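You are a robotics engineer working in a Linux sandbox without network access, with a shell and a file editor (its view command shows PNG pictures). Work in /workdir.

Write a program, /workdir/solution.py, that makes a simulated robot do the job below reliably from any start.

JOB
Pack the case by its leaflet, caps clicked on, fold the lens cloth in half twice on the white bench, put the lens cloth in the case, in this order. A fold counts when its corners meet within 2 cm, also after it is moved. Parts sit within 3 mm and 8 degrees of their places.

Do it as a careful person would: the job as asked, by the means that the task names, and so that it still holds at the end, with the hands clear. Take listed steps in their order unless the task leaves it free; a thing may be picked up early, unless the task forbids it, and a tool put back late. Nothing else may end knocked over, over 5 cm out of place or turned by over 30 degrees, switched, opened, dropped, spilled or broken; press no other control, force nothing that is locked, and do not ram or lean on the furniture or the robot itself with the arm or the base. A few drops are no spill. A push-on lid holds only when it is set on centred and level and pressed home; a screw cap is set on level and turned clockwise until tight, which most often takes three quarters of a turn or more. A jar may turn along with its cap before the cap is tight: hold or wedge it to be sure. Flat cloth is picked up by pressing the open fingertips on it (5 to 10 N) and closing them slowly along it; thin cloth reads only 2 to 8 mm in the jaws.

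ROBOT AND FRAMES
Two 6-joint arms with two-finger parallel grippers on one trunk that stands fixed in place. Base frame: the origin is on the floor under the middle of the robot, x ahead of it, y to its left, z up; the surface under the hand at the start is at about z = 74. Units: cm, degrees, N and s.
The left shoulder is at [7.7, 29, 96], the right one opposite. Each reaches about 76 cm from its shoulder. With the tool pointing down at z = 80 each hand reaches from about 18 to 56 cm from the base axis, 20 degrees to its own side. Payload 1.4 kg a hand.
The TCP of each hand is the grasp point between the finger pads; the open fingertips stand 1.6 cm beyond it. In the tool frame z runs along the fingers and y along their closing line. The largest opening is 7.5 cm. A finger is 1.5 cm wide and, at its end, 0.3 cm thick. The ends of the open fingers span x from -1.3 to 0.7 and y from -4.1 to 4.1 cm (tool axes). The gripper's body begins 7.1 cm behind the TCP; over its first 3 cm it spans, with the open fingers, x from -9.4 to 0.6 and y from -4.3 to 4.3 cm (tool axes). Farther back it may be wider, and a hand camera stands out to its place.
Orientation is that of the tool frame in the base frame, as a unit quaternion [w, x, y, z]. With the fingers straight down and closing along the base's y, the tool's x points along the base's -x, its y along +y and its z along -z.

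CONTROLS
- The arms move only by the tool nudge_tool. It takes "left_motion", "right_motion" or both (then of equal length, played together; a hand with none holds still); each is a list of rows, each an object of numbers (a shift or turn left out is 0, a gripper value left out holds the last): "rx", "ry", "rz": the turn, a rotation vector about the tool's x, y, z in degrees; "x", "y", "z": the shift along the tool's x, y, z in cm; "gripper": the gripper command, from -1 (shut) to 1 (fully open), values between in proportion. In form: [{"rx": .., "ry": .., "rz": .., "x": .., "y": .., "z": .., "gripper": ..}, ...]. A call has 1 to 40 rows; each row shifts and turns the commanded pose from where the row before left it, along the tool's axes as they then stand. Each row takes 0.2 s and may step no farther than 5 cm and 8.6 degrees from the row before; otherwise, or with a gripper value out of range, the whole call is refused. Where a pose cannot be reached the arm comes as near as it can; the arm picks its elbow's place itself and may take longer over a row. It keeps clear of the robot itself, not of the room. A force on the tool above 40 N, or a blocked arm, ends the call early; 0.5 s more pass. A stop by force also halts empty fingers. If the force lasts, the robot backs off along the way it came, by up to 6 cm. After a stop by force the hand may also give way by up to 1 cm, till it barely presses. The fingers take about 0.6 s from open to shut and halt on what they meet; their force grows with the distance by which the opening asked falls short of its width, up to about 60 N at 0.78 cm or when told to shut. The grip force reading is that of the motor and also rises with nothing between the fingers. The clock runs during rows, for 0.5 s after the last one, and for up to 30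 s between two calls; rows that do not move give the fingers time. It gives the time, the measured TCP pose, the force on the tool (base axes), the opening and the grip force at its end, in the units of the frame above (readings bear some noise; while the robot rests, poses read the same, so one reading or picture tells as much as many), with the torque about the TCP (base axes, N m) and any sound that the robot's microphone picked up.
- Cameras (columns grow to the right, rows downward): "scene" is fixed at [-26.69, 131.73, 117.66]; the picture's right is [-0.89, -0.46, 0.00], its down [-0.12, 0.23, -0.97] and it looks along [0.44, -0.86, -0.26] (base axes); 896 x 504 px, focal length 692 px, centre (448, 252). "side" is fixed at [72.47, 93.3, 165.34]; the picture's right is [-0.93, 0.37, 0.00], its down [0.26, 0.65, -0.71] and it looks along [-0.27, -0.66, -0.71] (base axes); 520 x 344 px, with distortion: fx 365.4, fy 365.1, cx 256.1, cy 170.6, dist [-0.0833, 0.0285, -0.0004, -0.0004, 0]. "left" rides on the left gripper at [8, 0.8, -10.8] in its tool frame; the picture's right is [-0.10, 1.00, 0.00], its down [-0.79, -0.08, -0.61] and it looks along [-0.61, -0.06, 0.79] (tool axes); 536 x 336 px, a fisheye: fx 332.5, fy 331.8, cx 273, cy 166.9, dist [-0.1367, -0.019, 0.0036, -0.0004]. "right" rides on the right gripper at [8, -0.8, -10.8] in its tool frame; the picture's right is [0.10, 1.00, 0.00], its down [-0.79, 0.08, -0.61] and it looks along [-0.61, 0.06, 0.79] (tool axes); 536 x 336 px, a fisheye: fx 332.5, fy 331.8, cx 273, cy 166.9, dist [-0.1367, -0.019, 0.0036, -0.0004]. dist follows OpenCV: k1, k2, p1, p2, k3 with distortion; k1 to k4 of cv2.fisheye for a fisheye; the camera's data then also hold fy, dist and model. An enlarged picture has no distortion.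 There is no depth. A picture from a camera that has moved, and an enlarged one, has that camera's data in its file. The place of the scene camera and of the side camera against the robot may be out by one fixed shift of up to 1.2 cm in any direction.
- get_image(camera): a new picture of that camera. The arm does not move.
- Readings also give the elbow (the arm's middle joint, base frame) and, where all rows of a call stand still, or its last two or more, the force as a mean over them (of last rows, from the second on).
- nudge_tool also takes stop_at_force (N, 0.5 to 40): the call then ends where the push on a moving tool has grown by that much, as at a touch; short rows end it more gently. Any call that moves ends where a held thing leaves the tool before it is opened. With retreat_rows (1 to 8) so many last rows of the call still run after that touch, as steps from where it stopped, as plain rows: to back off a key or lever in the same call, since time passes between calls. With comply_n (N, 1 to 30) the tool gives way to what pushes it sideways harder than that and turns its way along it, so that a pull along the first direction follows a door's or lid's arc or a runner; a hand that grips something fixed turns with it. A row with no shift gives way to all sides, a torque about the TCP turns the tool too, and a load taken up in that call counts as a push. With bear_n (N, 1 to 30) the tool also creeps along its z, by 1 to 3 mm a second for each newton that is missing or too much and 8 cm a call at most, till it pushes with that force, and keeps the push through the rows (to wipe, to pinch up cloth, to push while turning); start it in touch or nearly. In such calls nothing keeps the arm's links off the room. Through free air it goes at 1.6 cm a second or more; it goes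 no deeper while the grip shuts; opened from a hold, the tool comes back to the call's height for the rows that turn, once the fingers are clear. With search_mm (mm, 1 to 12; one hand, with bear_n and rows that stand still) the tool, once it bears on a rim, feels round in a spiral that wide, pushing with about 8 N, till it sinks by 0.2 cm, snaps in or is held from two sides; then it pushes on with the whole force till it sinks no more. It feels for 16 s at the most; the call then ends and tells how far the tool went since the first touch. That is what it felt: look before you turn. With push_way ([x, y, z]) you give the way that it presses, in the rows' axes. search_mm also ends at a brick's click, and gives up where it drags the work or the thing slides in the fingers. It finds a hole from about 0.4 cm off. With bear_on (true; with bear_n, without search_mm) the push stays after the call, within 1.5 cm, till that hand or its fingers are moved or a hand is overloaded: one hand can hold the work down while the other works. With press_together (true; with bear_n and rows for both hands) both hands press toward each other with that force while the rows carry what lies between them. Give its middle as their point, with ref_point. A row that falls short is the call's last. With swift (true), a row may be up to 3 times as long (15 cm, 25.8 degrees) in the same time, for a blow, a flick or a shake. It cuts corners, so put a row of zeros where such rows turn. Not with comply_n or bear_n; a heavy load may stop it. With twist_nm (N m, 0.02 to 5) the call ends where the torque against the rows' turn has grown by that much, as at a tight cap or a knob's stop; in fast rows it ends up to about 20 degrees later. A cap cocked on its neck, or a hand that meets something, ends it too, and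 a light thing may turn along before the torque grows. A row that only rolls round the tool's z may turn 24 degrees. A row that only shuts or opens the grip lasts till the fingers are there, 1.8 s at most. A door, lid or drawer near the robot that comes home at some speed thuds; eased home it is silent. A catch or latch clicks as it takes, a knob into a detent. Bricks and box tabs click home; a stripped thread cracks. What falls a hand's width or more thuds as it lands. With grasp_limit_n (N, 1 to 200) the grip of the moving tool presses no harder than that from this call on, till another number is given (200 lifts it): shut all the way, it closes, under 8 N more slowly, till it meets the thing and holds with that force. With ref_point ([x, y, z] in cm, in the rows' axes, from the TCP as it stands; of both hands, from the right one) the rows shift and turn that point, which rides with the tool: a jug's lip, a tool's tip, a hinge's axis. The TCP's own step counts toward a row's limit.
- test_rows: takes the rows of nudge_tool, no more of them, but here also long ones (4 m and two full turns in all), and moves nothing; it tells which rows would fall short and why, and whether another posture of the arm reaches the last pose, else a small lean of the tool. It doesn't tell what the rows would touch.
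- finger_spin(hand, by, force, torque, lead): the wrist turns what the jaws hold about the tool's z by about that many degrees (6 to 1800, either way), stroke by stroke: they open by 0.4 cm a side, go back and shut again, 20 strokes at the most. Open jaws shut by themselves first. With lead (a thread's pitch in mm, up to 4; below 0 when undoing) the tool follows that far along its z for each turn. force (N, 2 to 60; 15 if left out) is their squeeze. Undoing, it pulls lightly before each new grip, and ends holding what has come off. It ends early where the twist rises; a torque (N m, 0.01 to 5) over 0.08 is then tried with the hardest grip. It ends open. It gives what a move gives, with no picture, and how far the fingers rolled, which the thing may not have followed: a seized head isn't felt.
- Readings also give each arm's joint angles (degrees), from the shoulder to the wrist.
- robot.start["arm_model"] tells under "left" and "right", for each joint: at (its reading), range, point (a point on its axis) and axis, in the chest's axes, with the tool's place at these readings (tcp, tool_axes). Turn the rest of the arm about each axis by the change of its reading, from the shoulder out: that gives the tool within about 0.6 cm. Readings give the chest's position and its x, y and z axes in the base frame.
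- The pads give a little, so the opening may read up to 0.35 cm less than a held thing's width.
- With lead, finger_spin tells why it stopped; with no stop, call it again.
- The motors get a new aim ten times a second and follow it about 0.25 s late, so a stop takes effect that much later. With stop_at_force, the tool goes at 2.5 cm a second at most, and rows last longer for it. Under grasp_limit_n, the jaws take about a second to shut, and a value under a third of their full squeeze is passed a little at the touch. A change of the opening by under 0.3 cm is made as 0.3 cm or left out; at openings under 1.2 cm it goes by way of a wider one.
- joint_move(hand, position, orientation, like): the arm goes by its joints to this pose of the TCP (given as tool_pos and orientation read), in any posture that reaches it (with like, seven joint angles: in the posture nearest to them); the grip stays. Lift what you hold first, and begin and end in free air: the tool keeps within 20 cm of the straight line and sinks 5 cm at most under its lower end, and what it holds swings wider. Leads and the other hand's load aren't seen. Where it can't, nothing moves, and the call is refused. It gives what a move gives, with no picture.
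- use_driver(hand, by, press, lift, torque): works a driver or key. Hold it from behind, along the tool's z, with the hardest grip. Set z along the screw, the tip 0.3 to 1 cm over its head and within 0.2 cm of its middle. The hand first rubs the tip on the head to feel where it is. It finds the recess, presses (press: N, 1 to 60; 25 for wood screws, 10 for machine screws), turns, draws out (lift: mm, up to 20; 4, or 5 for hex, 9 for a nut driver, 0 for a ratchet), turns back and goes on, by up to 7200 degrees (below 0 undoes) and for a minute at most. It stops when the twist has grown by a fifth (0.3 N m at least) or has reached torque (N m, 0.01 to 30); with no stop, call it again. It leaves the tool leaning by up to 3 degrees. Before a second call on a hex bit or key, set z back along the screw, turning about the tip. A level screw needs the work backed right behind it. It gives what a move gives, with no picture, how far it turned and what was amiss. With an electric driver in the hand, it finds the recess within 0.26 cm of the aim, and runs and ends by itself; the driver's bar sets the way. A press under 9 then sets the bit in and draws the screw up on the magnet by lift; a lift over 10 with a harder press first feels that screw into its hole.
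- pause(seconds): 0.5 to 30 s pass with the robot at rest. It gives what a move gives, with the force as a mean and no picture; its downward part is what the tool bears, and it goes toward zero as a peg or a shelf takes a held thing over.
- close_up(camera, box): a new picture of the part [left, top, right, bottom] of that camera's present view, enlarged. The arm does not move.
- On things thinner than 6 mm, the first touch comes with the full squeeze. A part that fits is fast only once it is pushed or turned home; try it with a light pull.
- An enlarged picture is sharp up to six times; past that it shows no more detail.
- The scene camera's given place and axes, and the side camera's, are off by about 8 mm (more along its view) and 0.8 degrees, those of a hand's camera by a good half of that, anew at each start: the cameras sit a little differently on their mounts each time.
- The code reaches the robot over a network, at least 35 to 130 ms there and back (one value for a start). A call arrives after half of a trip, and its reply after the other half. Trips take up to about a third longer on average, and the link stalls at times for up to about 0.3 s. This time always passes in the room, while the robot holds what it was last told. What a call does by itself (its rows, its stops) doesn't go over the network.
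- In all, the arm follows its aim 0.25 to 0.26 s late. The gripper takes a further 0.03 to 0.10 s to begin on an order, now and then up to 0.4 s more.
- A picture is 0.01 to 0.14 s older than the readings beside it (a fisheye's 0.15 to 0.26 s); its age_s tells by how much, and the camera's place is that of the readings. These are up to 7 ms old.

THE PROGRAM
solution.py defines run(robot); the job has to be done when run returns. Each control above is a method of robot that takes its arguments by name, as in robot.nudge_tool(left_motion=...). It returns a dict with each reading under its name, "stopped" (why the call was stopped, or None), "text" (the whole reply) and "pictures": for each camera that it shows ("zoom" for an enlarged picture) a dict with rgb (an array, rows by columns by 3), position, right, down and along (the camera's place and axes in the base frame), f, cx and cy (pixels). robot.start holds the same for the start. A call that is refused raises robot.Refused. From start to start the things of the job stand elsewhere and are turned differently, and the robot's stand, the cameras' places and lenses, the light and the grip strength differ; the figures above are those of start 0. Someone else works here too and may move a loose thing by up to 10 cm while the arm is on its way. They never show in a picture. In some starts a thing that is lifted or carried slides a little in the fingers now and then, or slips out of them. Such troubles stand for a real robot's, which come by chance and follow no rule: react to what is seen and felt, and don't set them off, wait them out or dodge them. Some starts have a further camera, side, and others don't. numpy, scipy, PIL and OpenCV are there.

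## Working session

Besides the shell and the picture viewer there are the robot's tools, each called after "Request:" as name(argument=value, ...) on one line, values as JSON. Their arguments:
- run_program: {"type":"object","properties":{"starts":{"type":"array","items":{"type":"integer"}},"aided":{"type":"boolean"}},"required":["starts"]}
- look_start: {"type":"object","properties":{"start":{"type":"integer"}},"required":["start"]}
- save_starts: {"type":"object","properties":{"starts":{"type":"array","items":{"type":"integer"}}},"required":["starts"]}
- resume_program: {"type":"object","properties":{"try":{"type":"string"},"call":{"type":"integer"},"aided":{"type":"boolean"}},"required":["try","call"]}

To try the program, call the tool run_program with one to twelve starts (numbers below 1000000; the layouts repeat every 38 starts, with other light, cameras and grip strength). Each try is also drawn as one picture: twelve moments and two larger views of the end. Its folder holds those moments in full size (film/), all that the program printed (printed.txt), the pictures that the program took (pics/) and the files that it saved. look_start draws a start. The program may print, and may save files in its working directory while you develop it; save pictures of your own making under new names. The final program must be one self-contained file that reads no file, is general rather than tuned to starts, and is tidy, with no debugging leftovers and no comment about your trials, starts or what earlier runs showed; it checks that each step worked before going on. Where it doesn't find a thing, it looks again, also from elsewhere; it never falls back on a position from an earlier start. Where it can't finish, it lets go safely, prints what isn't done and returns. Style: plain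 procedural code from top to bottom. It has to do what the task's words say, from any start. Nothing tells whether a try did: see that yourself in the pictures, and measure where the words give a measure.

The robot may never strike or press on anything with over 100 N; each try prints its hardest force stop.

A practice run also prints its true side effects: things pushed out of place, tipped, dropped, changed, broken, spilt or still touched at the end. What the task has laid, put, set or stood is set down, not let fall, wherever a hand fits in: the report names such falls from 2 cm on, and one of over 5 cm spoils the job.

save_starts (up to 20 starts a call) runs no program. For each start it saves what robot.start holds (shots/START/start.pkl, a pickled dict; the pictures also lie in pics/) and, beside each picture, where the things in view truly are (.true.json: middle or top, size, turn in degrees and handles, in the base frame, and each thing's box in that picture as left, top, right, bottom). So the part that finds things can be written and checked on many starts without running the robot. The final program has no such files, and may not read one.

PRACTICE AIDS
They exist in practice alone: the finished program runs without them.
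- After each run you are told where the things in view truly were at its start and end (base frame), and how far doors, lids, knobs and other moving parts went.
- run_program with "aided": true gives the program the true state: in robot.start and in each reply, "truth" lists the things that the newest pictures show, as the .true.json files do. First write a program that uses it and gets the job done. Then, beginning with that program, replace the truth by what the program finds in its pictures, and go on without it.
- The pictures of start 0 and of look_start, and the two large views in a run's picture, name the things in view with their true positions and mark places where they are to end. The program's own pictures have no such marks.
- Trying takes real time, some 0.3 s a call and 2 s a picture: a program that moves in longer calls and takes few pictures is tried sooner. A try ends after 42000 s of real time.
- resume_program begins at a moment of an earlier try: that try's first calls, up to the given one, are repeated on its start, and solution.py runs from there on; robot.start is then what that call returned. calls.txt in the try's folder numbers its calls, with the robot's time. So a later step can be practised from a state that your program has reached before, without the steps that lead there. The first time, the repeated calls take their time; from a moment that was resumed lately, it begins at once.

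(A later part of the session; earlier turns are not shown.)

```bash
cd /workdir/dev; wc -l p*.py; cat p8.py
```

```text
   207 p1.py
   256 p2.py
   295 p3.py
   313 p4.py
    87 p5.py
   359 p6.py
   117 p7.py
   114 p7_v4.py
   128 p7_v5.py
   114 p7_v6.py
   529 p8.py
   180 p8_old.py
   366 p8_sfold.py
   505 p8_v10.py
   505 p8_v11.py
   510 p8_v12.py
   313 p8_v2.py
   318 p8_v3.py
   352 p8_v4.py
   407 p8_v5.py
   441 p8_v6.py
   438 p8_v7.py
   465 p8_v8.py
   512 p8_v9.py
    66 p9.py
    17 pa.py
    13 pf.py
    16 pg.py
    13 ph.py
    17 pv.py
  7973 total
# ---------------------------------------------------------------- handling the cloth

TIP = shift(.7, 0, 1.6)     # the corner of the fingertips that meets the bench
INSET = 1.2                 # how far from the cloth's side the fingertips pinch
LEANS = np.array([(turn, pitch, roll) for turn in range(-36, 37, 12) for pitch in range(-15, 46, 10)
                  for roll in range(-45, 61, 15)], float)
UPRIGHT = LEANS[(LEANS[:, 2] == 0) & (LEANS[:, 1] > 0)]
# First fold: how far past the middle each hand pinches, and its roll in laying down.
PAST, ROLL = {'left': .15, 'right': 0}, {'left': 15, 'right': 45}
GIRTH = np.array([8, 8, 8, 8, 6, 5, 4.5, 4.5, 4.5, 4.5])    # radii of an arm, from the shoulder to the hand
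LOOSE, STRICT = (25, 50, 45), (10, 30, 12)      # leeways of a lean
NO_WAY = 50                 # the cost of what cannot be done
# Ways of the fingertips: distance to the side on which the cloth comes to lie, and height.
HOVER = np.array([(0, 0), (0, 7)])
LAY = np.array([(20, 14.5), (19, 12.2), (14, 10.3), (9, 7), (5, 3.5), (0, 1.2)])
GAPE = 4.7                  # opening of the fingers before they scoop
SWING = .8                  # degrees by which the line of the hands turns for each cm of laying down
PULLS = (13, 17, 21)        # how far the strip may be drawn in as its near end is lifted
HEM = np.array([2.85, .7])   # how far the scooped corner comes to lie beyond the fingertips, ahead and to the left
BACK, SKIM, SPREAD, LEAD, ASIDE, BEHIND = 3.0, 4, 7.3, 1.0, 0, .4
EDGE = {'left': 1.6, 'right': 1.5}


def leaning(points, yaw, leans):
    """Tool poses with the fingertips at the points, for each lean (turn, pitch and roll) from the yaw."""
    turn, pitch, roll = np.reshape(leans, (-1, 3)).T
    R = Rotation.from_euler('ZXY', np.c_[yaw + turn, roll, 180 - pitch], degrees=True).as_matrix()
    poses = np.tile(np.eye(4), np.shape(points)[:-1] + (len(R), 1, 1))
    poses[..., :3, :3], poses[..., :3, 3] = R, np.asarray(points)[..., None, :] - R @ TIP[:3, 3]
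    return poses


def way_points(places, line, way):
    """The points of a way that ends at each of the places, coming from the left of the line."""
    xy = np.reshape(places, (-1, 1, 2)) + way[:, :1] * direction(line + 90)
    return np.dstack([xy, np.broadcast_to(BENCH + way[:, 1], xy.shape[:2])])


def lean_costs(hand, points, yaw, leans, liked=(0, 15, 0), fence=(0, np.inf), leeway=LOOSE):
    """What each lean costs at each point; much if out of reach, in the way of things, or beyond the fence.

    The fence keeps the hands apart. It is given by its bearing and its distance from the fingertips.
    """
    hull = few_hand_points(5) - TIP[:3, 3]
    cloud = hull[hull[:, 2] < -3] @ leaning(np.zeros(3), yaw, leans)[:, :3, :3].transpose(0, 2, 1)
    room = joint_room(hand, leaning(points, yaw, leans))
    free = (room > -8) & ((cloud[..., :2] @ direction(fence[0])).max(1) < fence[1])
    index = np.nonzero(free)
    cloud = points[index[:-1]][:, None] + cloud[index[-1]]
    free[index] = (on_map(W['floor'], cloud) < cloud[..., 2] - 1).all(1)
    return (3 * np.exp(-np.maximum(room, -8) / 3) + NO_WAY * (room < 0) + 9 * NO_WAY * ~free
            + (((leans - liked) / leeway) ** 2).sum(1))


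def line_ends(middles, line, span):
    """Place, yaw and fence of each hand on a line: far apart both face along it, close together they face each other."""
    left, right = (middles + s * span / 2 * direction(line) for s in (1, -1))
    if span > 20:
        return {'right': (right, line, (line, 7.5)), 'left': (left, line, (line + 180, span - 9))}
    return {'right': (right, line, (line, 3.5)), 'left': (left, line + 180, (line + 180, 3.5))}


def skeleton(hand, poses):
    """Middles of balls, with the radii in GIRTH, that fill the arm at each of the poses."""
    q = np.radians(joints_for(hand, poses))
    out = np.c_[direction(-SIDE[hand] * np.degrees(q[:, 0])), np.zeros(len(q))]
    angles = np.c_[q[:, 1], q[:, 1] + q[:, 2] - np.pi / 2, q[:, 1] + q[:, 2]][:, [0, 0, 0, 1, 2, 2, 2, 2], None]
    links = np.array([8.8, 8.8, 8.8, 6, 6.1, 6.1, 6.1, 6.1])[:, None] * (np.sin(angles) * out[:, None] + np.cos(angles) * [0, 0, 1])
    arm = [6, 30 * SIDE[hand], 96] + 2 * out[:, None] + np.cumsum(links, 1)
    return np.hstack([arm, placed_points(poses, np.array([(-4.4, 0, -16.6), (-4.4, 0, -11)]))])


def lean_pair(point, line, span, liked, leeway=LOOSE):
    """The cost and the poses of the best leans for both hands around a point, with the arms clear of each other."""
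    costs, poses, balls = [], [], []
    for hand, (place, yaw, fence) in line_ends(point[:2], line, span).items():
        cost = lean_costs(hand, np.r_[place, point[2]][None], yaw, LEANS, liked[hand], fence, leeway)[0]
        good = cost.argsort()[:60]
        costs.append(cost[good])
        poses.append(leaning(np.r_[place, point[2]], yaw, LEANS[good]))
        balls.append(skeleton(hand, poses[-1]))
    gaps = (norm(balls[0][:, None, :, None] - balls[1][:, None]) - GIRTH[:, None] - GIRTH).min((2, 3))
    cost = costs[0][:, None] + costs[1] + np.exp(np.minimum(4 - gaps, 6))
    i, j = np.unravel_index(cost.argmin(), cost.shape)
    note(('gap', gaps[i, j]))
    return cost[i, j], {'right': poses[0][i], 'left': poses[1][j]}


def both_cost(middles, line, span, way):
    """For each middle the cost of having both hands upright on the line, at the heights of the way."""
    return sum(lean_costs(hand, way_points(places, line, way), yaw, UPRIGHT, fence=fence).mean(1).min(-1)
               for hand, (places, yaw, fence) in line_ends(middles, line, span).items())


def lay_cost(end, line, span):
    """The cost of drawing the hanging cloth down till the fingertips are around the end."""
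    liked, way = {hand: (0, 20, ROLL[hand]) for hand in SIDE}, LAY[[0, 3, -1]]
    return np.mean([lean_pair(point, line + SWING * aside, span, liked, LOOSE if aside else STRICT)[0]
                    for point, aside in zip(way_points(end, line, way)[0], way[:, 0])])


def flip_costs(middles, line, width, length, pull):
    """For each middle of a strip, the cost of laying its near end on its far end."""
    ahead, span = direction(line - 90), width - sum(EDGE.values())
    starts = middles - (length / 2 - 3) * ahead
    room = (middles - pull * ahead)[:, 0] - abs(ahead[1]) * width / 2 - W['front']
    return (both_cost(starts - ahead, line, span, HOVER) + both_cost(starts - (pull - 8) * ahead, line, span, np.array([(0, 13)]))
            + both_cost(starts + (length - 1 - pull) * ahead, line, span, HOVER) + room / 15 + NO_WAY * (room < 2) + (pull - 13) / 2)


def free_places(line, width, length, step=2.0):
    """Middles at which such a rectangle lies on the bench, clear of all things."""
    middles = grid_points(np.arange(W['front'] + 6, 62, step), np.arange(-40, 40, step))[:, :2]
    ground = spots((middles[:, None], line, width, length), *grid_points(*[np.linspace(-1, 1, 15)] * 2).T[:2])
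    return middles[((on_map(W['floor'], ground) == BENCH) & (ground[..., 0] > W['front'])).all(1)]


def cheapest(options, what):
    """The rest of the option whose first entry, its cost, is the lowest."""
    best = min(options, key=lambda option: option[0], default=[np.inf])
    note(('cost', what, round(best[0], 1)))
    if best[0] > NO_WAY / 3:
        raise Trouble('there is no way to ' + what)
    return best[1:]


def fingertips(hand):
    return (tool_now(hand) @ TIP)[:3, 3]


def gather(hands, widths, steps=np.zeros(3)):
    """Closes the fingers through the widths while each hand's command is shifted by the steps.

    A fold that slips between the fingers stops the robot; then the rest is sent anew.
    """
    steps = np.broadcast_to(steps, (len(widths), 3))
    angles = {hand: np.array([joints_for(hand, shift(*step) @ W['command'][hand]) for step in steps]) for hand in hands}
    rows = np.arange(len(widths))
    for _ in range(4):
        if send({hand: q[rows] for hand, q in angles.items()}, widths[rows]):
            break
        done = abs(widths - max(map(opening, hands))).argmin()
        rows = np.r_[done, done:len(widths)]


def bear_down(hand, force):
    for _ in range(3):
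        height = fingertips(hand)[2]
        if press(hand, TIP, force) and height - fingertips(hand)[2] < .6:
            break


def land(hand, down, width, force):
    """Presses the open fingertips on the cloth at the pose."""
    glide(hand, shift(z=.8) @ down, 1.5, width)
    settle(hand, shift(z=.8) @ down, within=(.15, .15, .4, .7, .7, 3))
    glide(hand, shift(z=-.2) @ down, .4)
    bear_down(hand, force)


def pinch(hands, width, sweep=(0, 0)):
    """Closes the fingers along the cloth on which they press; gives the hands that have not got it.

    With a sweep the hands move that way meanwhile, so that the finger on that side stays where it is.
    The press is eased before the fingers shut, or cloth would jam under them.
    """
    W['squeeze'].update(dict.fromkeys(hands, 200))
    widths = np.arange(width, 1.25, -.35 if any(sweep) else -.2)
    gather(hands, widths, np.c_[np.outer((width - widths) / 2 + 1.3, sweep), (widths - width) / 20])
    for hand in hands:
        press(hand, TIP, 1.5)
    gather(hands, np.zeros(2))
    for hand in hands:
        press(hand, TIP, 0)
        if opening(hand) > .6 and any(sweep):
            note(('aim', 'jam', hand, opening(hand)))
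            glide(hand, shift(z=.5) @ tool_now(hand), .2, opening(hand) + .35)
            gather([hand], np.zeros(3))
            note(('aim', 'jam', hand, opening(hand)))
    return [hand for hand in hands if opening(hand) < .08]


def scoop(downs, inward):
    """Gathers all layers at an edge of the cloth: one finger sweeps in over the bench while the other stays on the cloth."""
    for hand, down in downs.items():
        tip = (down @ TIP)[:3, 3]
        land(hand, pose(rot(4.5 * np.r_[inward[1], -inward[0], 0]), tip) @ shift(*-tip) @ down, GAPE, 6)
    note('landed2')
    return pinch(downs, GAPE, inward)


def glide_all(ends):
    follow(paths_to({hand: tool_now(hand) for hand in ends}, ends, 1))


def lift(hands, height):
    glide_all({hand: shift(z=height) @ tool_now(hand) for hand in hands})


def unpinch(hands, width, height=6):
    """Opens the fingers and lifts them off."""
    widths = np.minimum(np.arange(1.3, width + 1, .6), width)
    follow({hand: [tool_now(hand)] * len(widths) for hand in hands}, widths)
    lift(hands, height)


def slide(piece, goal, goal_line):
    """Draws the flat cloth over the bench under both fingertips, till its middle lies at the goal."""
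    middle, line, width, length = piece
    steps = np.linspace(0, 1, 3 + int(max(norm(goal - middle), abs(goal_line - line) / 3) / 1.5))
    frames = np.array([pose(rot([0, 0, line - 90 + k * (goal_line - line)]), [*(middle + k * (goal - middle)), BENCH])
                       for k in steps])
    options = []
    for x, y, _ in grid_points(np.array([-1, 0, 1]) * (length / 2 - 5), np.array([-1, 0, 1]) * (width / 2 - 5.5)):
        way = apply(frames[-1], [x, y, 0]) - apply(frames[0], [x, y, 0])
        lead = unit(way) @ (apply(frames[0], [x, y, 0]) - frames[0][:3, 3])
        for hand in SIDE:
            for yaw in range(-180, 180, 30):
                for pitch in (5, 20, 35):
                    poses = frames @ tool([x, y, 0], yaw, pitch) @ inv(TIP)
                    room, cloud = joint_room(hand, poses).min(), placed_points(poses, few_hand_points(6))
                    if room > 2 and (on_map(W['floor'], cloud) < cloud[..., 2] + 1).all():
                        options.append((-norm(way) - lead + pitch / 10 + 20 / room, hand, poses))
    hand, poses = cheapest(options, 'slide the cloth into reach')
    use(hand)
    travel(hand, shift(z=2) @ poses[0], 6)
    settle(hand, shift(z=.6) @ poses[0], within=(.5, .5, .4, .6, .6, 5))
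    follow({hand: [poses[0]] * 8 + list(poses)}, bear_n=3)
    lag = (poses[-1] @ TIP)[:2, 3] - fingertips(hand)[:2]       # the soft wrist stays behind by about as much each time
    follow({hand: path_to(tool_now(hand), shift(*lag) @ poses[-1], least=8)}, bear_n=3)
    glide(hand, shift(z=4) @ tool_now(hand), 1.5)


def bring_near(piece):
    """Slides the flat cloth to where both hands reach the ends of its midline; tells whether that was needed."""
    middle, line, width, length = piece
    now, options = both_cost(middle, line, width - 2 * INSET, HOVER)[0], []
    for goal_line in range(70, 111, 10):
        middles = free_places(goal_line, width - 1, length - 1, 1.5)
        cost = both_cost(middles, goal_line, width - 2 * INSET, HOVER) + norm(middles - middle) / 40
        options += [(c + abs(goal_line - line) / 100, m, goal_line) for c, m in zip(cost, middles)]
    goal, goal_line = cheapest(options + [(now - .8, middle, line)], 'reach the cloth with both hands')
    if goal is not middle:
        slide(piece, goal, goal_line)
    return goal is not middle


# ---------------------------------------------------------------- folding

def pose_to_see(hand, down, places):
    """The pose nearest to a hover over down at which the hand's camera shows most of the ground around the places."""
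    view, wrist = W['open view'][hand], shift(-4.4, 0, -24)
    around = np.vstack([grid_points([x - 1.6, x + 1.6], [y - 1.6, y + 1.6]) for x, y in places])
    options = []
    for tilt, height, _ in grid_points(np.arange(0, 36, 5), np.arange(7, 20)):
        T = shift(z=height) @ down @ wrist @ twist([0, 0, 0, 0, tilt, 0]) @ inv(wrist)
        cloud = apply(T, hand_points(4))
        if (T @ TIP)[2, 3] > BENCH + 5.5 and (cloud[:, 2] > on_map(W['floor'], cloud) + 1.5).all():
            hidden = ~usable(view, project(view, apply(view['tool'] @ inv(T), around)))
            options.append((hidden.sum() + tilt / 25 + height / 15 + np.maximum(1 - joint_room(hand, T), 0), T))
    return cheapest(options, 'look at the cloth')[0]


def upright_lean(hand, place, yaw, fence):
    return UPRIGHT[lean_costs(hand, way_points(place, 0, HOVER), yaw, UPRIGHT, fence=fence)[0].sum(0).argmin()]


def view_from_above(hand, down, places):
    """Takes a picture of the places and then hovers over the pose."""
    travel(hand, pose_to_see(hand, down, places), 4)
    view = look(hand)
    glide(hand, shift(z=4) @ down)
    return view


def aim_between(hand, down, piece):
    """Moves the pose for a pinch at the hand's side of the flat cloth till it is midway between the two corners."""
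    line, place, out = piece[1], (down @ TIP)[:2, 3], direction(piece[1]) * SIDE[hand]
    corners, ahead = spots(piece, [1, -1], SIDE[hand]), direction(line - 90)
    view = view_from_above(hand, down, corners)
    seen = [see_corner(view, corner, bearing(corner - piece[0])) for corner in corners]
    edge = see_edge(view, place + INSET * out - 2.5 * ahead, 5 * ahead, -out)
    moved = [ahead @ (found - corner) for found, corner in zip(seen, corners) if found is not None]
    note(('aim', hand, *seen, edge))
    if edge is None and not moved:
        raise Trouble('the cloth is not where it was')
    return shift(*((np.mean(moved) if moved else 0) + PAST[hand]) * ahead - (edge or 0) * out) @ down


def move_line(point, line, span, liked, leeway=LOOSE, width=None):
    """Brings the fingertips of both hands together onto a line around a point; with a width they open on the way."""
    for _ in range(3):
        left, right = fingertips('left'), fingertips('right')
        start, start_line, ways = (left + right) / 2, bearing(left - right), {hand: [tool_now(hand)] for hand in SIDE}
        for k in np.linspace(0, 1, 2 + int(max(norm(point - start) / 6, abs(line - start_line) / 15)))[1:]:
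            poses = lean_pair(start + k * (point - start), start_line + k * (line - start_line), span, liked, leeway)[1]
            for hand, way in paths_to({hand: way[-1] for hand, way in ways.items()}, poses, .4 if width else 1.5, 4).items():
                ways[hand] += way
        widths = width and np.minimum(opening('left') + .7 * np.arange(2, len(ways['left']) + 1), width)
        done = follow({hand: way[1:] for hand, way in ways.items()}, widths)
        if min(map(opening, SIDE)) < .06:
            raise Trouble('the cloth slipped from the fingers')
        if done:
            return poses
    raise Trouble('the hands met something')


def plan_strip(piece):
    """Where the fingertips end the first fold, and on what line, so that both hands reach the strip for the second."""
    middle, line, width, length = piece
    span, options = width - 2 * INSET, []
    for goal_line in range(-20, 31, 10):
        middles, left = free_places(goal_line, width + 3, length / 2 + 3, 1.5), direction(goal_line + 90)
        ends = middles - (length / 4 - 2.3) * left
        cost = np.min([sum(flip_costs(middles + astray * left, goal_line + 90, length / 2, width, pull) for astray in (0, 2.5)) / 2
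                       for pull in PULLS], 0) + norm(middles - middle) / 100
        for i in (cost + both_cost(ends, goal_line, span, LAY[-1:]) / 10).argsort()[:12]:
            options.append((cost[i] + lay_cost(ends[i], goal_line, span) + abs(goal_line) / 100, ends[i], goal_line))
    return cheapest(options, 'lay down the folded cloth')


def fold_first(piece):
    """Lifts the cloth by both ends of its midline, so that the halves hang together, and draws it down as a strip."""
    middle, line, width, length = piece
    W['floor'] = floor_map(1.7)
    goal, goal_line = plan_strip(piece)
    W['floor'] = floor_map(.8)
    leans, downs = {}, {}
    park('left')
    for hand, (place, yaw, fence) in line_ends(middle, line, width - 2 * INSET).items():
        leans[hand] = upright_lean(hand, place, yaw, fence)
        downs[hand] = aim_between(hand, leaning(np.r_[place, BENCH], yaw, leans[hand])[0], piece)
    note(('fold', goal, goal_line, *leans.values()))
    empty = list(downs)
    for gape in (4.2, 4.6, 5.2):
        for hand in empty:
            land(hand, downs[hand], gape, 8)
        pinch(empty, gape)
        lift(empty, 1.5)
        empty = [hand for hand in SIDE if opening(hand) < .08]
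        if not empty:
            break
        note(('aim', 'again', empty))
        lift(empty, 2)
    else:
        raise Trouble('the hands did not get the cloth')
    note('pinched')
    left, right = fingertips('left'), fingertips('right')
    span, rolled = norm(left - right) - .3, {hand: (0, leans[hand][1], ROLL[hand]) for hand in SIDE}
    lift(SIDE, 2)
    move_line((left + right) / 2 + [0, 0, 15.5], bearing(left - right), span, leans)
    for k, point in enumerate(way_points(goal, goal_line, LAY)[0]):
        move_line(point, goal_line + SWING * LAY[k, 0], span, *((leans,) if k < 1 else (rolled,) if k < 4 else (rolled, STRICT)))
    unpinch(SIDE, 3.5)
    note('rel')
    park_both()
    return goal + (length / 4 - 2.3) * direction(goal_line + 90), goal_line + 90, length / 2, width


def scoop_end(piece):
    """Scoops up both layers of the strip's near end. Gives the leans, and how far from the side the left hand holds."""
    _, line, width, _ = piece
    axes = direction(line + np.array([-90, 0]))
    ends = line_ends(spots(piece, -1, 0) + [GAPE / 2 - .9, (EDGE['right'] - EDGE['left']) / 2] @ axes, line, width - sum(EDGE.values()))
    leans, corners, empty = {hand: upright_lean(hand, *end) for hand, end in ends.items()}, {}, list(ends)
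    park('left')
    for _ in range(4):
        downs = {}
        for hand in empty:
            corner, down = spots(piece, -1, SIDE[hand]), leaning(np.r_[ends[hand][0], BENCH], ends[hand][1], leans[hand])[0]
            seen = see_corner(view_from_above(hand, down, [corner]), corner, line + 90 - 45 * SIDE[hand])
            note(('aim', hand, corner, seen))
            corners[hand] = corner if seen is None else seen
            downs[hand] = shift(*corners[hand] - corner) @ down
        empty = scoop(downs, axes[0])
        note('shut2')
        if not empty:
            inset, holds = (corners['left'] - fingertips('left')[:2]) @ axes[1], {hand: tool_now(hand) for hand in SIDE}
            glide_all({hand: shift(*.9 * axes[0], 4) @ T for hand, T in holds.items()})
            left_behind = cloth_share(look('left'), corners['left'] + [1.2, -1.5] @ axes, .8)
            note(('aim', 'behind', round(left_behind, 2)))
            note('lifted2')
            empty = [hand for hand in SIDE if opening(hand) < .08 or hand == 'left' and left_behind > BEHIND]
            if not empty:
                return leans, inset
            glide_all({hand: shift(*-axes[0] * (hand in empty), .5) @ T for hand, T in holds.items()})
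        unpinch(empty, 3)
    raise Trouble('the hands do not get both layers of the cloth')


def smooth_hem(laid, axes):
    """Lets go of the rolled hem and unrolls it: one finger holds the cloth down behind it while the other opens over it."""
    unpinch(laid, 2, 3.5)
    note('free2')
    skim = rot(-SKIM * np.r_[axes[1], 0])
    for hand, T in laid.items():
        back = np.r_[(T @ TIP)[:2, 3] + [-BACK, ASIDE * (hand == 'left')] @ axes, BENCH]
        down = pose(skim @ tool(back, *heading(T))[:3, :3], back) @ inv(TIP)
        glide(hand, shift(z=3.5) @ down, 1.5, 1.2)
        land(hand, down, 1.2, 4)
    note('borne2')
    widths = np.arange(1.6, SPREAD, .4)
    gather(laid, widths, np.outer((widths - 1.2) / 2 + LEAD, skim[:, :2] @ axes[0]))
    note('stroked2')


def fold_second(piece):
    """Lays the strip's near end on its far end and strokes it flat."""
    middle, line, width, length = piece
    axes = direction(line + np.array([-90, 0]))
    pull = cheapest([(flip_costs(middle[None], line, width, length, pull)[0] / 5, pull) for pull in PULLS], 'fold the strip')[0]
    leans, inset = scoop_end(piece)
    start, across = (fingertips('left') + fingertips('right'))[:2] / 2, (fingertips('left') - fingertips('right'))[:2]
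    span, turn = norm(across) - .2, 0
    for along, z in (6.1 - pull, 13), (9.1 - pull, 10.5):
        move_line(np.r_[start + along * axes[0], BENCH + z], bearing(across), span, leans)
    note('way2')
    far = spots(piece, 1, 1) + [-pull, 1.3] @ axes
    for along, aside, z in (-5, 1.5, 5), (-2.5, 1.5, 2.7), (0, .5, 1.8), (0, 0, .8):
        end = far + ([along, aside - inset] - HEM) @ axes - span / 2 * direction(line + turn)
        poses = move_line(np.r_[end, BENCH + z], line + turn, span, leans, STRICT)
        seen = see_corner(look('left'), far, line - 45) if aside else None
        note(('aim', 'far', far, seen, round(inset, 1)))
        far = far if seen is None else seen
        other = see_corner(look('right'), far - width * axes[1], line - 135, height=1.2) if aside and not along else None
        turn = turn if other is None else np.clip(bearing(far - other) - line, -6, 6)
    for hand, T in poses.items():
        settle(hand, T @ TIP, TIP, (.15, .15, .3, 4, 4, 8), 4)
    note('laid2')
    smooth_hem(poses, axes)
    lift(SIDE, 7)
    note('rel2')
    park('right')
    W['active'] = 'left'
    return far - [length / 4, width / 2] @ axes, line, width, length / 2


# ---------------------------------------------------------------- bringing the folded cloth into the case

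NIP = 2.5       # how far from the closed corner the fingertips pinch
TRAIL = 10.0    # how far behind the fingertips lies the point about which the dragged cloth turns
LANE = -21.0    # the x, in the case's frame, along which it passes the case


def drag_way(place, course, reach):
    """Points of the fingertips and courses that draw the cloth along the front of the case and slantwise into the bay.

    The cloth's middle is reach behind the fingertips.
    """
    case = W['scene']['case']
    slant = direction(45)
    pivot = apply(inv(case), np.r_[place - TRAIL * direction(course), BENCH])[:2]
    stations = [(LANE, min(pivot[1] - 8, CASE_HALF[1] + 12)), BAY_MIDDLE + LANE * slant / slant[0],
                BAY_MIDDLE - (TRAIL - reach + .8) * slant]
    stations = stations[2 if pivot[1] - pivot[0] < BAY_MIDDLE[1] + 4 else 1 if pivot[1] < CASE_HALF[1] + 14 else 0:]
    pivots, courses = [pivot], [course - bearing(case[:, 0])]
    for station in stations:
        turn = (bearing(station - pivots[-1]) - courses[-1] + 180) % 360 - 180
        swing, run = 1 + int(abs(turn) / 9), 1 + int(norm(station - pivots[-1]) / 2)
        pivots += [pivots[-1]] * swing + list(np.linspace(pivots[-1], station, run + 1)[1:])
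        courses += list(courses[-1] + turn * np.minimum(np.arange(1, swing + run + 1) / swing, 1))
    xy = np.array(pivots) + TRAIL * direction(np.array(courses))
    outside = (abs(xy) - CASE_HALF).max(1)
    heights = np.interp(outside, [4, 8], [CASE_RIM + 1.5, 1.6])
    return apply(case, np.c_[xy, heights]), np.array(courses) + bearing(case[:, 0])


def plan_drag(points, courses):
    """The hand, its pose for the pinch and its poses along as much of the way as is best done with one hold."""
    holds = []
    for hand in SIDE:
        for flip in (0, 180):
            along = np.array([lean_costs(hand, p[None], c + flip, LEANS, (0, 20, 0))[0] for p, c in zip(points, courses)])
            take = np.array([lean_costs(hand, way_points(p[:2], 0, HOVER), c + flip, UPRIGHT, (0, 20, 0))[0].mean(0)
                             for p, c in zip(points, courses)]) + (UPRIGHT[:, 0] / 12) ** 2 + 9 * (points[:, 2:] > BENCH + 2)
            holds.append((hand, flip, along, take))
    rest = np.zeros(len(points))
    for i in range(len(points) - 2, -1, -1):
        options = [(2 + take[i].min() + np.maximum.accumulate(along[i:].min(1))[1:] + rest[i + 1:], hand, flip, along, take)
                   for hand, flip, along, take in holds]
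        cost, hand, flip, along, take = min(options, key=lambda option: option[0].min())
        rest[i] = cost.min()
    cheapest([(rest[0] - 4,)], 'bring the cloth to the case')
    poses = [leaning(p, c + flip, LEANS[k])[0] for p, c, k in zip(points[:cost.argmin() + 2], courses, along.argmin(1))]
    return hand, leaning(np.r_[points[0, :2], BENCH], courses[0] + flip, UPRIGHT[take[0].argmin()])[0], poses


def drag(hand, down, poses):
    """Pinches the cloth at the pose down and draws it through the poses, as far as it stays in the fingers."""
    land(hand, down, 6, 5)
    if pinch([hand], 6):
        return
    note('nipped')
    way = sum((path_to(A, B, 1.5, 5) for A, B in zip([tool_now(hand)] + poses, poses)), [])
    for i in range(0, len(way), 12):
        if not follow({hand: way[i:i + 12]}) or opening(hand) < .08:
            return
        note('dragged')
    glide(hand, shift(z=BENCH + 1.2 - fingertips(hand)[2]) @ tool_now(hand), .6)


def stow(piece, course):
    """Draws the folded cloth by its closed corner, which points along the course, till it is seen in the bay."""
    for _ in range(7):
        middle, line, width, length = piece
        reach = np.hypot(width, length) / 2 - NIP
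        place = middle + reach * direction(course)
        points, courses = drag_way(place, course, reach)
        hand, down, poses = plan_drag(points, courses)
        note(('drag', hand, place, course, heading(down), len(poses), len(points)))
        use(hand)
        travel(hand, shift(z=7) @ down, 6)
        corner = place + NIP * direction(course)
        seen = see_corner(look(hand), corner, course, 4, .7)
        drag(hand, down if seen is None else shift(*seen - corner) @ down, poses[1:])
        course = courses[norm(points[:, :2] - fingertips(hand)[:2]).argmin()]
        piece = fingertips(hand)[:2] - reach * direction(course), course + 45, width, length
        unpinch([hand], 4.5)
        note('left')
        piece = rectangle(see_cloth(hand, piece), course + 45)
        course = piece[1] - 45
        note(('aim', 'bay', apply(inv(W['scene']['case']), [*piece[0], BENCH])[:2] - BAY_MIDDLE, piece[1:]))
        if max(piece[2:]) > 1.5 * max(width, length):
            raise Trouble('the cloth has come unfolded')
        if (abs(apply(inv(W['scene']['case']), [*piece[0], BENCH])[:2] - BAY_MIDDLE) < 3).all():
            return
    raise Trouble('the cloth does not get into the bay')
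```

```bash
cd /workdir/dev; cat p3.py; cat v.py; cat b.sh; cat fin.py
```

```text
# ---------------------------------------------------------------- moving the arms

SLACK = np.array([.15, .9, .3, .45, .45, .4])       # degrees by which each joint trails its command
STIFFNESS = np.array([1.4, 1.4, 1.4, .175, .175, .175])     # N m per degree


def call(tool_name, **arguments):
    try:
        W['reply'] = getattr(W['robot'], tool_name)(**arguments)
    except W['robot'].Refused as refusal:
        raise Trouble('the robot refused a move: %s' % refusal)
    W['heard'] += ' '.join(line for line in W['reply']['text'].split('\n') if line.startswith('heard'))
    return W['reply']


def path_to(A, B, step=3.0, turn=6.0, least=1):
    """Poses along the straight way from A to B, without A."""
    v = between(A, B)
    n = max(least, int(np.ceil(max(norm(v[:3]) / step, norm(v[3:]) / turn))))
    return [A @ twist(v * k / n) for k in range(1, n + 1)]


def paths_to(starts, ends, step=3.0, turn=6.0):
    """Straight ways for each hand in ends, all with the same number of poses."""
    n = max(len(path_to(starts[hand], T, step, turn)) for hand, T in ends.items())
    return {hand: path_to(starts[hand], T, step, turn, n) for hand, T in ends.items()}


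def send(angles, widths=None, **how):
    """Commands each hand through its list of joint angles; tells whether all rows ran."""
    poses, grips = {hand: [W['command'][hand]] for hand in angles}, []
    for i, row in enumerate(zip(*angles.values())):
        ways = paths_to({hand: way[-1] for hand, way in poses.items()},
                        {hand: forward(hand, q) for hand, q in zip(angles, row)}, 4.9, 8.4)
        for hand, way in ways.items():
            poses[hand] += way
        grips += [{} if widths is None else {'gripper': float(min(2 * widths[i] / FULL_OPEN - 1, 1))}] * len(way)
    for i in range(0, len(grips), 40):
        rows = {hand + '_motion': [dict(zip(('x', 'y', 'z', 'rx', 'ry', 'rz'), map(float, between(A, B))), **grip)
                                   for A, B, grip in zip(way[i:], way[i + 1:], grips[i:i + 40])]
                for hand, way in poses.items()}
        reply = call('nudge_tool', **rows, **how, grasp_limit_n=max(W['squeeze'][hand] for hand in angles))
        for hand, way in poses.items():
            W['command'][hand] = way[:i + 41][-1]
            if read_joints(hand)[2] < 16:       # an elbow that is past straight doesn't come back by itself
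                anchor(hand, W['command'][hand])
            elif reply['stopped'] or how or 'out of reach' in reply['text'] or hand in W['adrift']:
                anchor(hand, read_pose(hand))
        if reply['stopped']:
            for hand in SIDE.keys() - poses:        # a stop also cancels the command of a hand at rest
                anchor(hand, W['command'][hand])
            return False
    return True


def learn_sag(hand, before):
    """Updates the middle of each joint's dead band from a move in free air that began at these angles."""
    q, sag = read_joints(hand), W['sag'][hand]
    lag = joints_for(hand, W['command'][hand]) - q
    found = np.where(abs(q - before) > .12, lag - SLACK * np.sign(q - before), np.clip(sag, lag - SLACK, lag + SLACK))
    W['sag'][hand] = np.clip(sag + .3 * (found - sag), -1.5, 1.5)


def motor_angles(hand, T):
    """What the joints read when the tool really is at the pose, or as near to it as they go."""
    low, high = LIMITS[:, 0] + [1, 1, 25, 1, 1, 1], LIMITS[:, 1] - 1
    q = real = np.clip(joints_for(hand, T), low, high)
    for _ in range(4):
        q = np.clip(real - joint_error(hand, steering(hand, q)), low, high)
    return q


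def anchor(hand, command):
    """Commands a pose by the joints, after which the commanded pose is known exactly; if refused, it is adrift."""
    W['command'][hand] = command
    W['adrift'].add(hand)
    with contextlib.suppress(Trouble):
        call('joint_move', hand=hand, position=command[:3, 3].tolist(), like=np.insert(joints_for(hand, command), 2, 0).tolist(),
             orientation=np.roll(Rotation.from_matrix(command[:3, :3]).as_quat(), 1).tolist())
        W['adrift'].remove(hand)


def follow(ways, width=None, **how):
    """Runs each hand along its list of poses, each joint's command leading by its dead band."""
    angles = {}
    for hand, poses in ways.items():
        q = np.array([read_joints(hand)] + [motor_angles(hand, T) for T in poses])
        angles[hand] = q[1:] + W['sag'][hand] + SLACK * np.tanh(np.diff(q, axis=0) / .05)
    return send(angles, None if width is None else np.broadcast_to(width, len(poses)), **how)


def glide(hand, T, step=3.0, width=None):
    return follow({hand: path_to(tool_now(hand), T, step, 2.5 * step)}, width)


def set_fingers(hand, widths):
    """Runs the fingers through the widths while the arm's command stays."""
    return send({hand: [joints_for(hand, W['command'][hand])] * len(widths)}, widths)


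def miss_of(hand, goal, grip):
    """Shift and turn (base axes) still needed to bring the frame grip, which rides on the tool, to the goal."""
    now = tool_now(hand) @ grip
    v = between(now, goal)
    return np.r_[now[:3, :3] @ v[:3], now[:3, :3] @ v[3:]]


def settle(hand, goal, grip=np.eye(4), within=(.1, .1, .2, 1.5, 1.5, 3), tries=8):
    """Brings the frame grip to the goal although the joints stick and slip, by moving few of them at a time."""
    extra = np.zeros(6)
    for _ in range(tries):
        miss = miss_of(hand, goal, grip) / within
        if max(norm(miss[:2]), *abs(miss[2:])) < 1:
            return True
        q = read_joints(hand)
        now = tool_now(hand)
        J = jacobian(hand, joints_for(hand, now), shift(*(now @ grip)[:3, 3])) / np.array(within)[:, None]
        options = []
        for subset in range(1, 64):
            moving = np.array([subset >> i & 1 for i in range(6)], bool)
            K = J * moving
            step = np.linalg.solve(K.T @ K + .05 * np.eye(6), K.T @ miss)
            step = np.sign(step) * np.maximum(abs(step), np.minimum(SLACK, .3))
            options.append((((miss - K @ step) ** 2).sum() + ((K * np.minimum(SLACK, .3) / 2) ** 2).sum(), step))
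        step = min(options, key=lambda option: option[0])[1]
        if not send({hand: [q + step + W['sag'][hand] + np.sign(step) * (SLACK + extra)]}):
            return False
        learn_sag(hand, q)
        stuck = (step != 0) & ((read_joints(hand) - q) * np.sign(step) < .12)
        extra = np.where(stuck, np.minimum(extra + .1, .6), 0)
    return False


# ---------------------------------------------------------------- keeping clear

def hand_points(width):
    """Points on the outside of the fingers, the palm, the wrist and the camera, in the tool frame."""
    points = []
    for z in (1.6, 1, .3, -.5, -1.5, -2.8, -4.2, -5.6, -7.1):
        front, thick = -.9 + .98 * (z - 1.6), .35 + .22 * (1.6 - z)
        points += [(x, s * (width / 2 + y), z) for x in np.linspace(front, .7, 2 + int((.7 - front) / 1.3))
                   for y in (0, thick) for s in (1, -1)]
    points += [(x, y, z) for x in np.linspace(-9.4, .7, 6) for y in np.linspace(-4.5, 4.5, 7) for z in (-7.1, -10.1)]
    points += [(-4.4 + r * np.cos(t), r * np.sin(t), z) for r, z in ((3.2, -13), (4.5, -16), (4.5, -20), (4.5, -24))
               for t in np.arange(12) * np.pi / 6]
    points += [(x, y, z) for x in (2.5, 4.5, 6.5, 8.3, 10.2) for y in (-2.3, -.8, .8, 2.3) for z in (-10.2, -13)]
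    return np.array(points)


@functools.lru_cache()
def few_hand_points(width):
    points = hand_points(width)
    return points[np.union1d(ConvexHull(points).vertices, range(0, len(points), 3))]


def part_points(name):
    return np.vstack([ring_points(0, 0, z, r, 1)[:, :3] for z, r in SHAPE[name] if r > 0])


def obstacles(points, skip=()):
    """For each of the blocks and discs that the scene is made of: how far beside it the points lie, and its top."""
    def beside(xy, middle, half):
        return np.maximum(abs(xy[..., 0] - middle[0]) - half[0], abs(xy[..., 1] - middle[1]) - half[1])

    yield beside(points, (0, 0), (17, 45)), 86.5                        # the robot's own beam and shoulders
    yield np.hypot(points[..., 0] - 6.5, abs(points[..., 1]) - 30) - 5.5, 140.0
    for name, T in W['scene'].items():
        if name == 'case':
            local = apply(inv(T), points)
            edge = beside(local, (0, 0), CASE_HALF)
            yield edge, BENCH + FOAM_TOP
            yield abs(edge + .18) - .18, BENCH + CASE_RIM
            yield beside(local, (0, 3.08), (CASE_HALF[0], .18)), BENCH + DIVIDER
            for front, top in ((13, 4), (14.5, 8), (16, 13), (18, 28)):     # the leaflet leans back behind the case
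                yield beside(local, (front + 20, 3), (20, 28)), BENCH + top
        elif name not in skip:
            outline = np.vstack([SHAPE[name], (SHAPE[name][1:] + SHAPE[name][:-1]) / 2])
            if T[2, 2] > .95:
                distance = norm(points[..., :2] - T[:2, 3])
                for z, r in outline:
                    if ((outline >= (z, r)).all(1)).sum() == 1:
                        yield distance - r, T[2, 3] + z
            else:
                for z, r in outline:
                    middle = apply(T, [0, 0, z])
                    yield norm(points[..., :2] - middle[:2]) - r, middle[2] + r * norm(T[:2, 2])


def floor_under(points, margin, skip=()):
    """The height of the highest thing within the margin of each point, seen from above."""
    height = np.full(points.shape[:-1], BENCH)
    for distance, top in obstacles(points, skip):
        height[(distance < margin) & (height < top)] = top
    return height


def floor_map(margin, skip=()):
    return floor_under(grid_points(*[np.arange(-100, 100, .4)] * 2), margin, skip).reshape(500, 500)


def on_map(heights, points):
    return heights[tuple(np.clip(points[..., i] * 2.5 + 250.5, 0, 499).astype(int) for i in (0, 1))]


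def crowding(clouds, skip=()):
    """For each cloud of points a cost that grows as it nears things; about 1 where it all but touches one."""
    cost = np.exp((BENCH - clouds[..., 2].min(-1)) / .3)
    for distance, top in obstacles(clouds, skip):
        cost += np.exp(np.minimum(-np.maximum(distance, clouds[..., 2] - top).min(-1) / .3, 9))
    return cost


def placed_points(poses, points):
    return np.einsum('nij,kj->nki', poses[:, :3, :3], points) + poses[:, None, :3, 3]


def heading(T):
    """Yaw and pitch of a tool pose."""
    yaw = np.degrees(np.arctan2(-T[0, 1], T[1, 1]))
    along = rot([0, 0, -yaw]) @ T[:3, 2]
    return np.array([yaw, np.degrees(np.arctan2(along[0], -along[2]))])


def route(hand, A, B, width, load=()):
    """Poses from A to B along the lowest and shortest curve that clears everything, or None.

    load is a held thing's name and points on it, in the tool frame.
    """
    points = np.vstack([hand_points(width), *load[1:]])
    qa, qb = joints_for(hand, A), joints_for(hand, B)
    t = np.linspace(0, 1, 20 + int(max(norm(B[:2, 3] - A[:2, 3]), norm(qb - qa) / 4)))[:, None]
    poses = np.array([forward(hand, q) for q in qa + t * (qb - qa)])
    cloud = placed_points(poses, points) - poses[:, None, :3, 3]
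    pulls = np.array([(0, 0)] + [(r * np.cos(a), r * np.sin(a)) for r in (10, 24) for a in np.arange(8) * np.pi / 4])
    ways = (A[:2, 3] + t * t * (3 - 2 * t) * (B[:2, 3] - A[:2, 3]) + 3 * t * (1 - t) ** 2 * pulls[:, None, None]
            + 3 * t * t * (1 - t) * pulls[:, None]).reshape(-1, len(t), 2)
    run = np.cumsum(norm(np.diff(ways, axis=1, prepend=ways[:, :1])), 1)
    swept = ways[:, :, None] + cloud[..., :2]
    poses, options = np.tile(poses, (len(ways), 1, 1, 1)), []
    for margin, penalty in ((2.2, 0), (1.5, 2), (.9, 6), (.4, 12)):
        need = (on_map(floor_map(margin, load[:1]), swept) + margin - cloud[..., 2]).max(-1)
        need = np.maximum(need, min(A[2, 3], B[2, 3]))
        need[:, [0, -1]] = np.maximum(need[:, [0, -1]], [A[2, 3], B[2, 3]])
        heights = (need[:, None] - np.maximum(abs(run[..., None] - run[:, None]) - 1.2, 0)).max(-1)
        poses[..., :3, 3] = np.dstack([ways, heights])
        room = joint_room(hand, poses).min(1)
        cost = (penalty + .12 * run[:, -1] + heights.max(1) / 2 + heights.mean(1) / 2 + np.maximum(4 - room, 0) / 2
                + np.where(room > min(0, *joint_room(hand, np.array([A, B]))) - 4, 0, np.inf))
        options.append((cost.min(), poses[cost.argmin()].copy()))
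        if cost.min() < heights.min() + 12:
            break
    cost, poses = min(options, key=lambda option: option[0])
    if np.isinf(cost):
        return None
    poses = np.array([A] + path_to(A, poses[0], .5) + list(poses) + path_to(poses[-1], B, .5))
    rows = np.cumsum(np.maximum(norm(np.diff(poses[:, :3, 3], axis=0)) / (2 if load else 3),
                                abs(np.diff(joints_for(hand, poses), axis=0)).max(1) / 7))
    return list(poses[1:][np.diff(np.floor(rows), prepend=0) > 0]) + [B]


def travel(hand, T, width=None, load=()):
    for _ in range(2):
        poses = route(hand, tool_now(hand), T, max(opening(hand), width or 0), load)
        if poses is None:
            break
        if not follow({hand: poses}, width):
            raise Trouble('the %s hand met something on its way' % hand)
        if norm((tool_now(hand) - T)[:3, 3]) < 5:
            return
        glide(hand, shift(4, 0, 3) @ tool_now(hand), 1)     # away from the robot's body, near which the arm halts
    raise Trouble('there is no free way for the %s hand' % hand)


def back_off():
    """Lifts the empty hands that are low, after something has gone amiss."""
    for hand in SIDE:
        W['squeeze'][hand] = 200
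        if tool_now(hand)[2, 3] < BENCH + 12:
            set_fingers(hand, [max(opening(hand), 4)] * 2)
            glide(hand, shift(z=6) @ tool_now(hand), 1)


def park(hand):
    """Takes the hand out of the way, to where its camera overlooks the case."""
    place = np.array([26, 44 * SIDE[hand], 103])
    target = apply(W['scene'].get('case', shift(55, -20)), [-3, 6, 0])
    travel(hand, tool(place, bearing(target - place), 25), FULL_OPEN)


def park_both():
    park('left')
    park('right')
    W['active'] = None




A=dict(EDGE={'left':3.2,'right':1.5},BEHIND=2);B=dict(EDGE={'left':4.6,'right':1.3},BEHIND=2,ASIDE=1.5)
VAR=dict(zip(starts(12),[A]*6+[B]*6))
_sh=smooth_hem;L={}
def smooth_hem(laid,axes): L.update(laid,a=axes);_sh(laid,axes)
ZOOM=('lifted2','laid2','free2','rel2','on2')
def stow(piece,course):
    FR['follow']=0;hand='left';axes=L['a'];laid=L[hand];tuck=1.4
    back=(laid@TIP)[:3,3]*[1,1,0]+np.r_[[-.2,EDGE['left']-1.3]@axes,BENCH]
    down=pose(rot(-2*np.r_[axes[1],0])@tool(back,*heading(laid))[:3,:3],back)@inv(TIP)
    glide(hand,shift(z=3.5)@down,1.5,1.2);land(hand,down,1.2,6)
    widths,along=np.linspace(1.6,3.5,6),np.r_[axes[0],0]
    gather([hand],widths,np.outer((widths-1.2)/2+1,along));press(hand,TIP,7);note('on2')
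    w=np.linspace(3.5,3.5-tuck,5);gather([hand],w[1:]);st('nip');set_fingers(hand,w[-2::-1])
    press(hand,TIP,0);lift([hand],5);r=st('end')
    if r is not None: print('>',gaps(r),end=' ')
if MOCK: globals().update(B)
#!/bin/bash
cd /workdir/dev; ./mk.sh p1.py p2.py p3.py p4.py p5.py p6.py p7.py p8.py p9.py dbg.py cx.py rx.py y0.py y4.py z1.py "$@"
"""builds the final solution.py"""
import re,py_compile
t=''.join(open(f'/workdir/dev/p{i}.py').read().strip('\n')+'\n\n\n' for i in range(1,10)).rstrip('\n')+'\n'
t=''.join(l for l in t.splitlines(True) if not re.search(r'\bnote\(',l))
open('/workdir/solution.py','w').write(t);py_compile.compile('/workdir/solution.py',doraise=True)
print(t.count('\n'),'lines; longest',max(map(len,t.split('\n'))))
```

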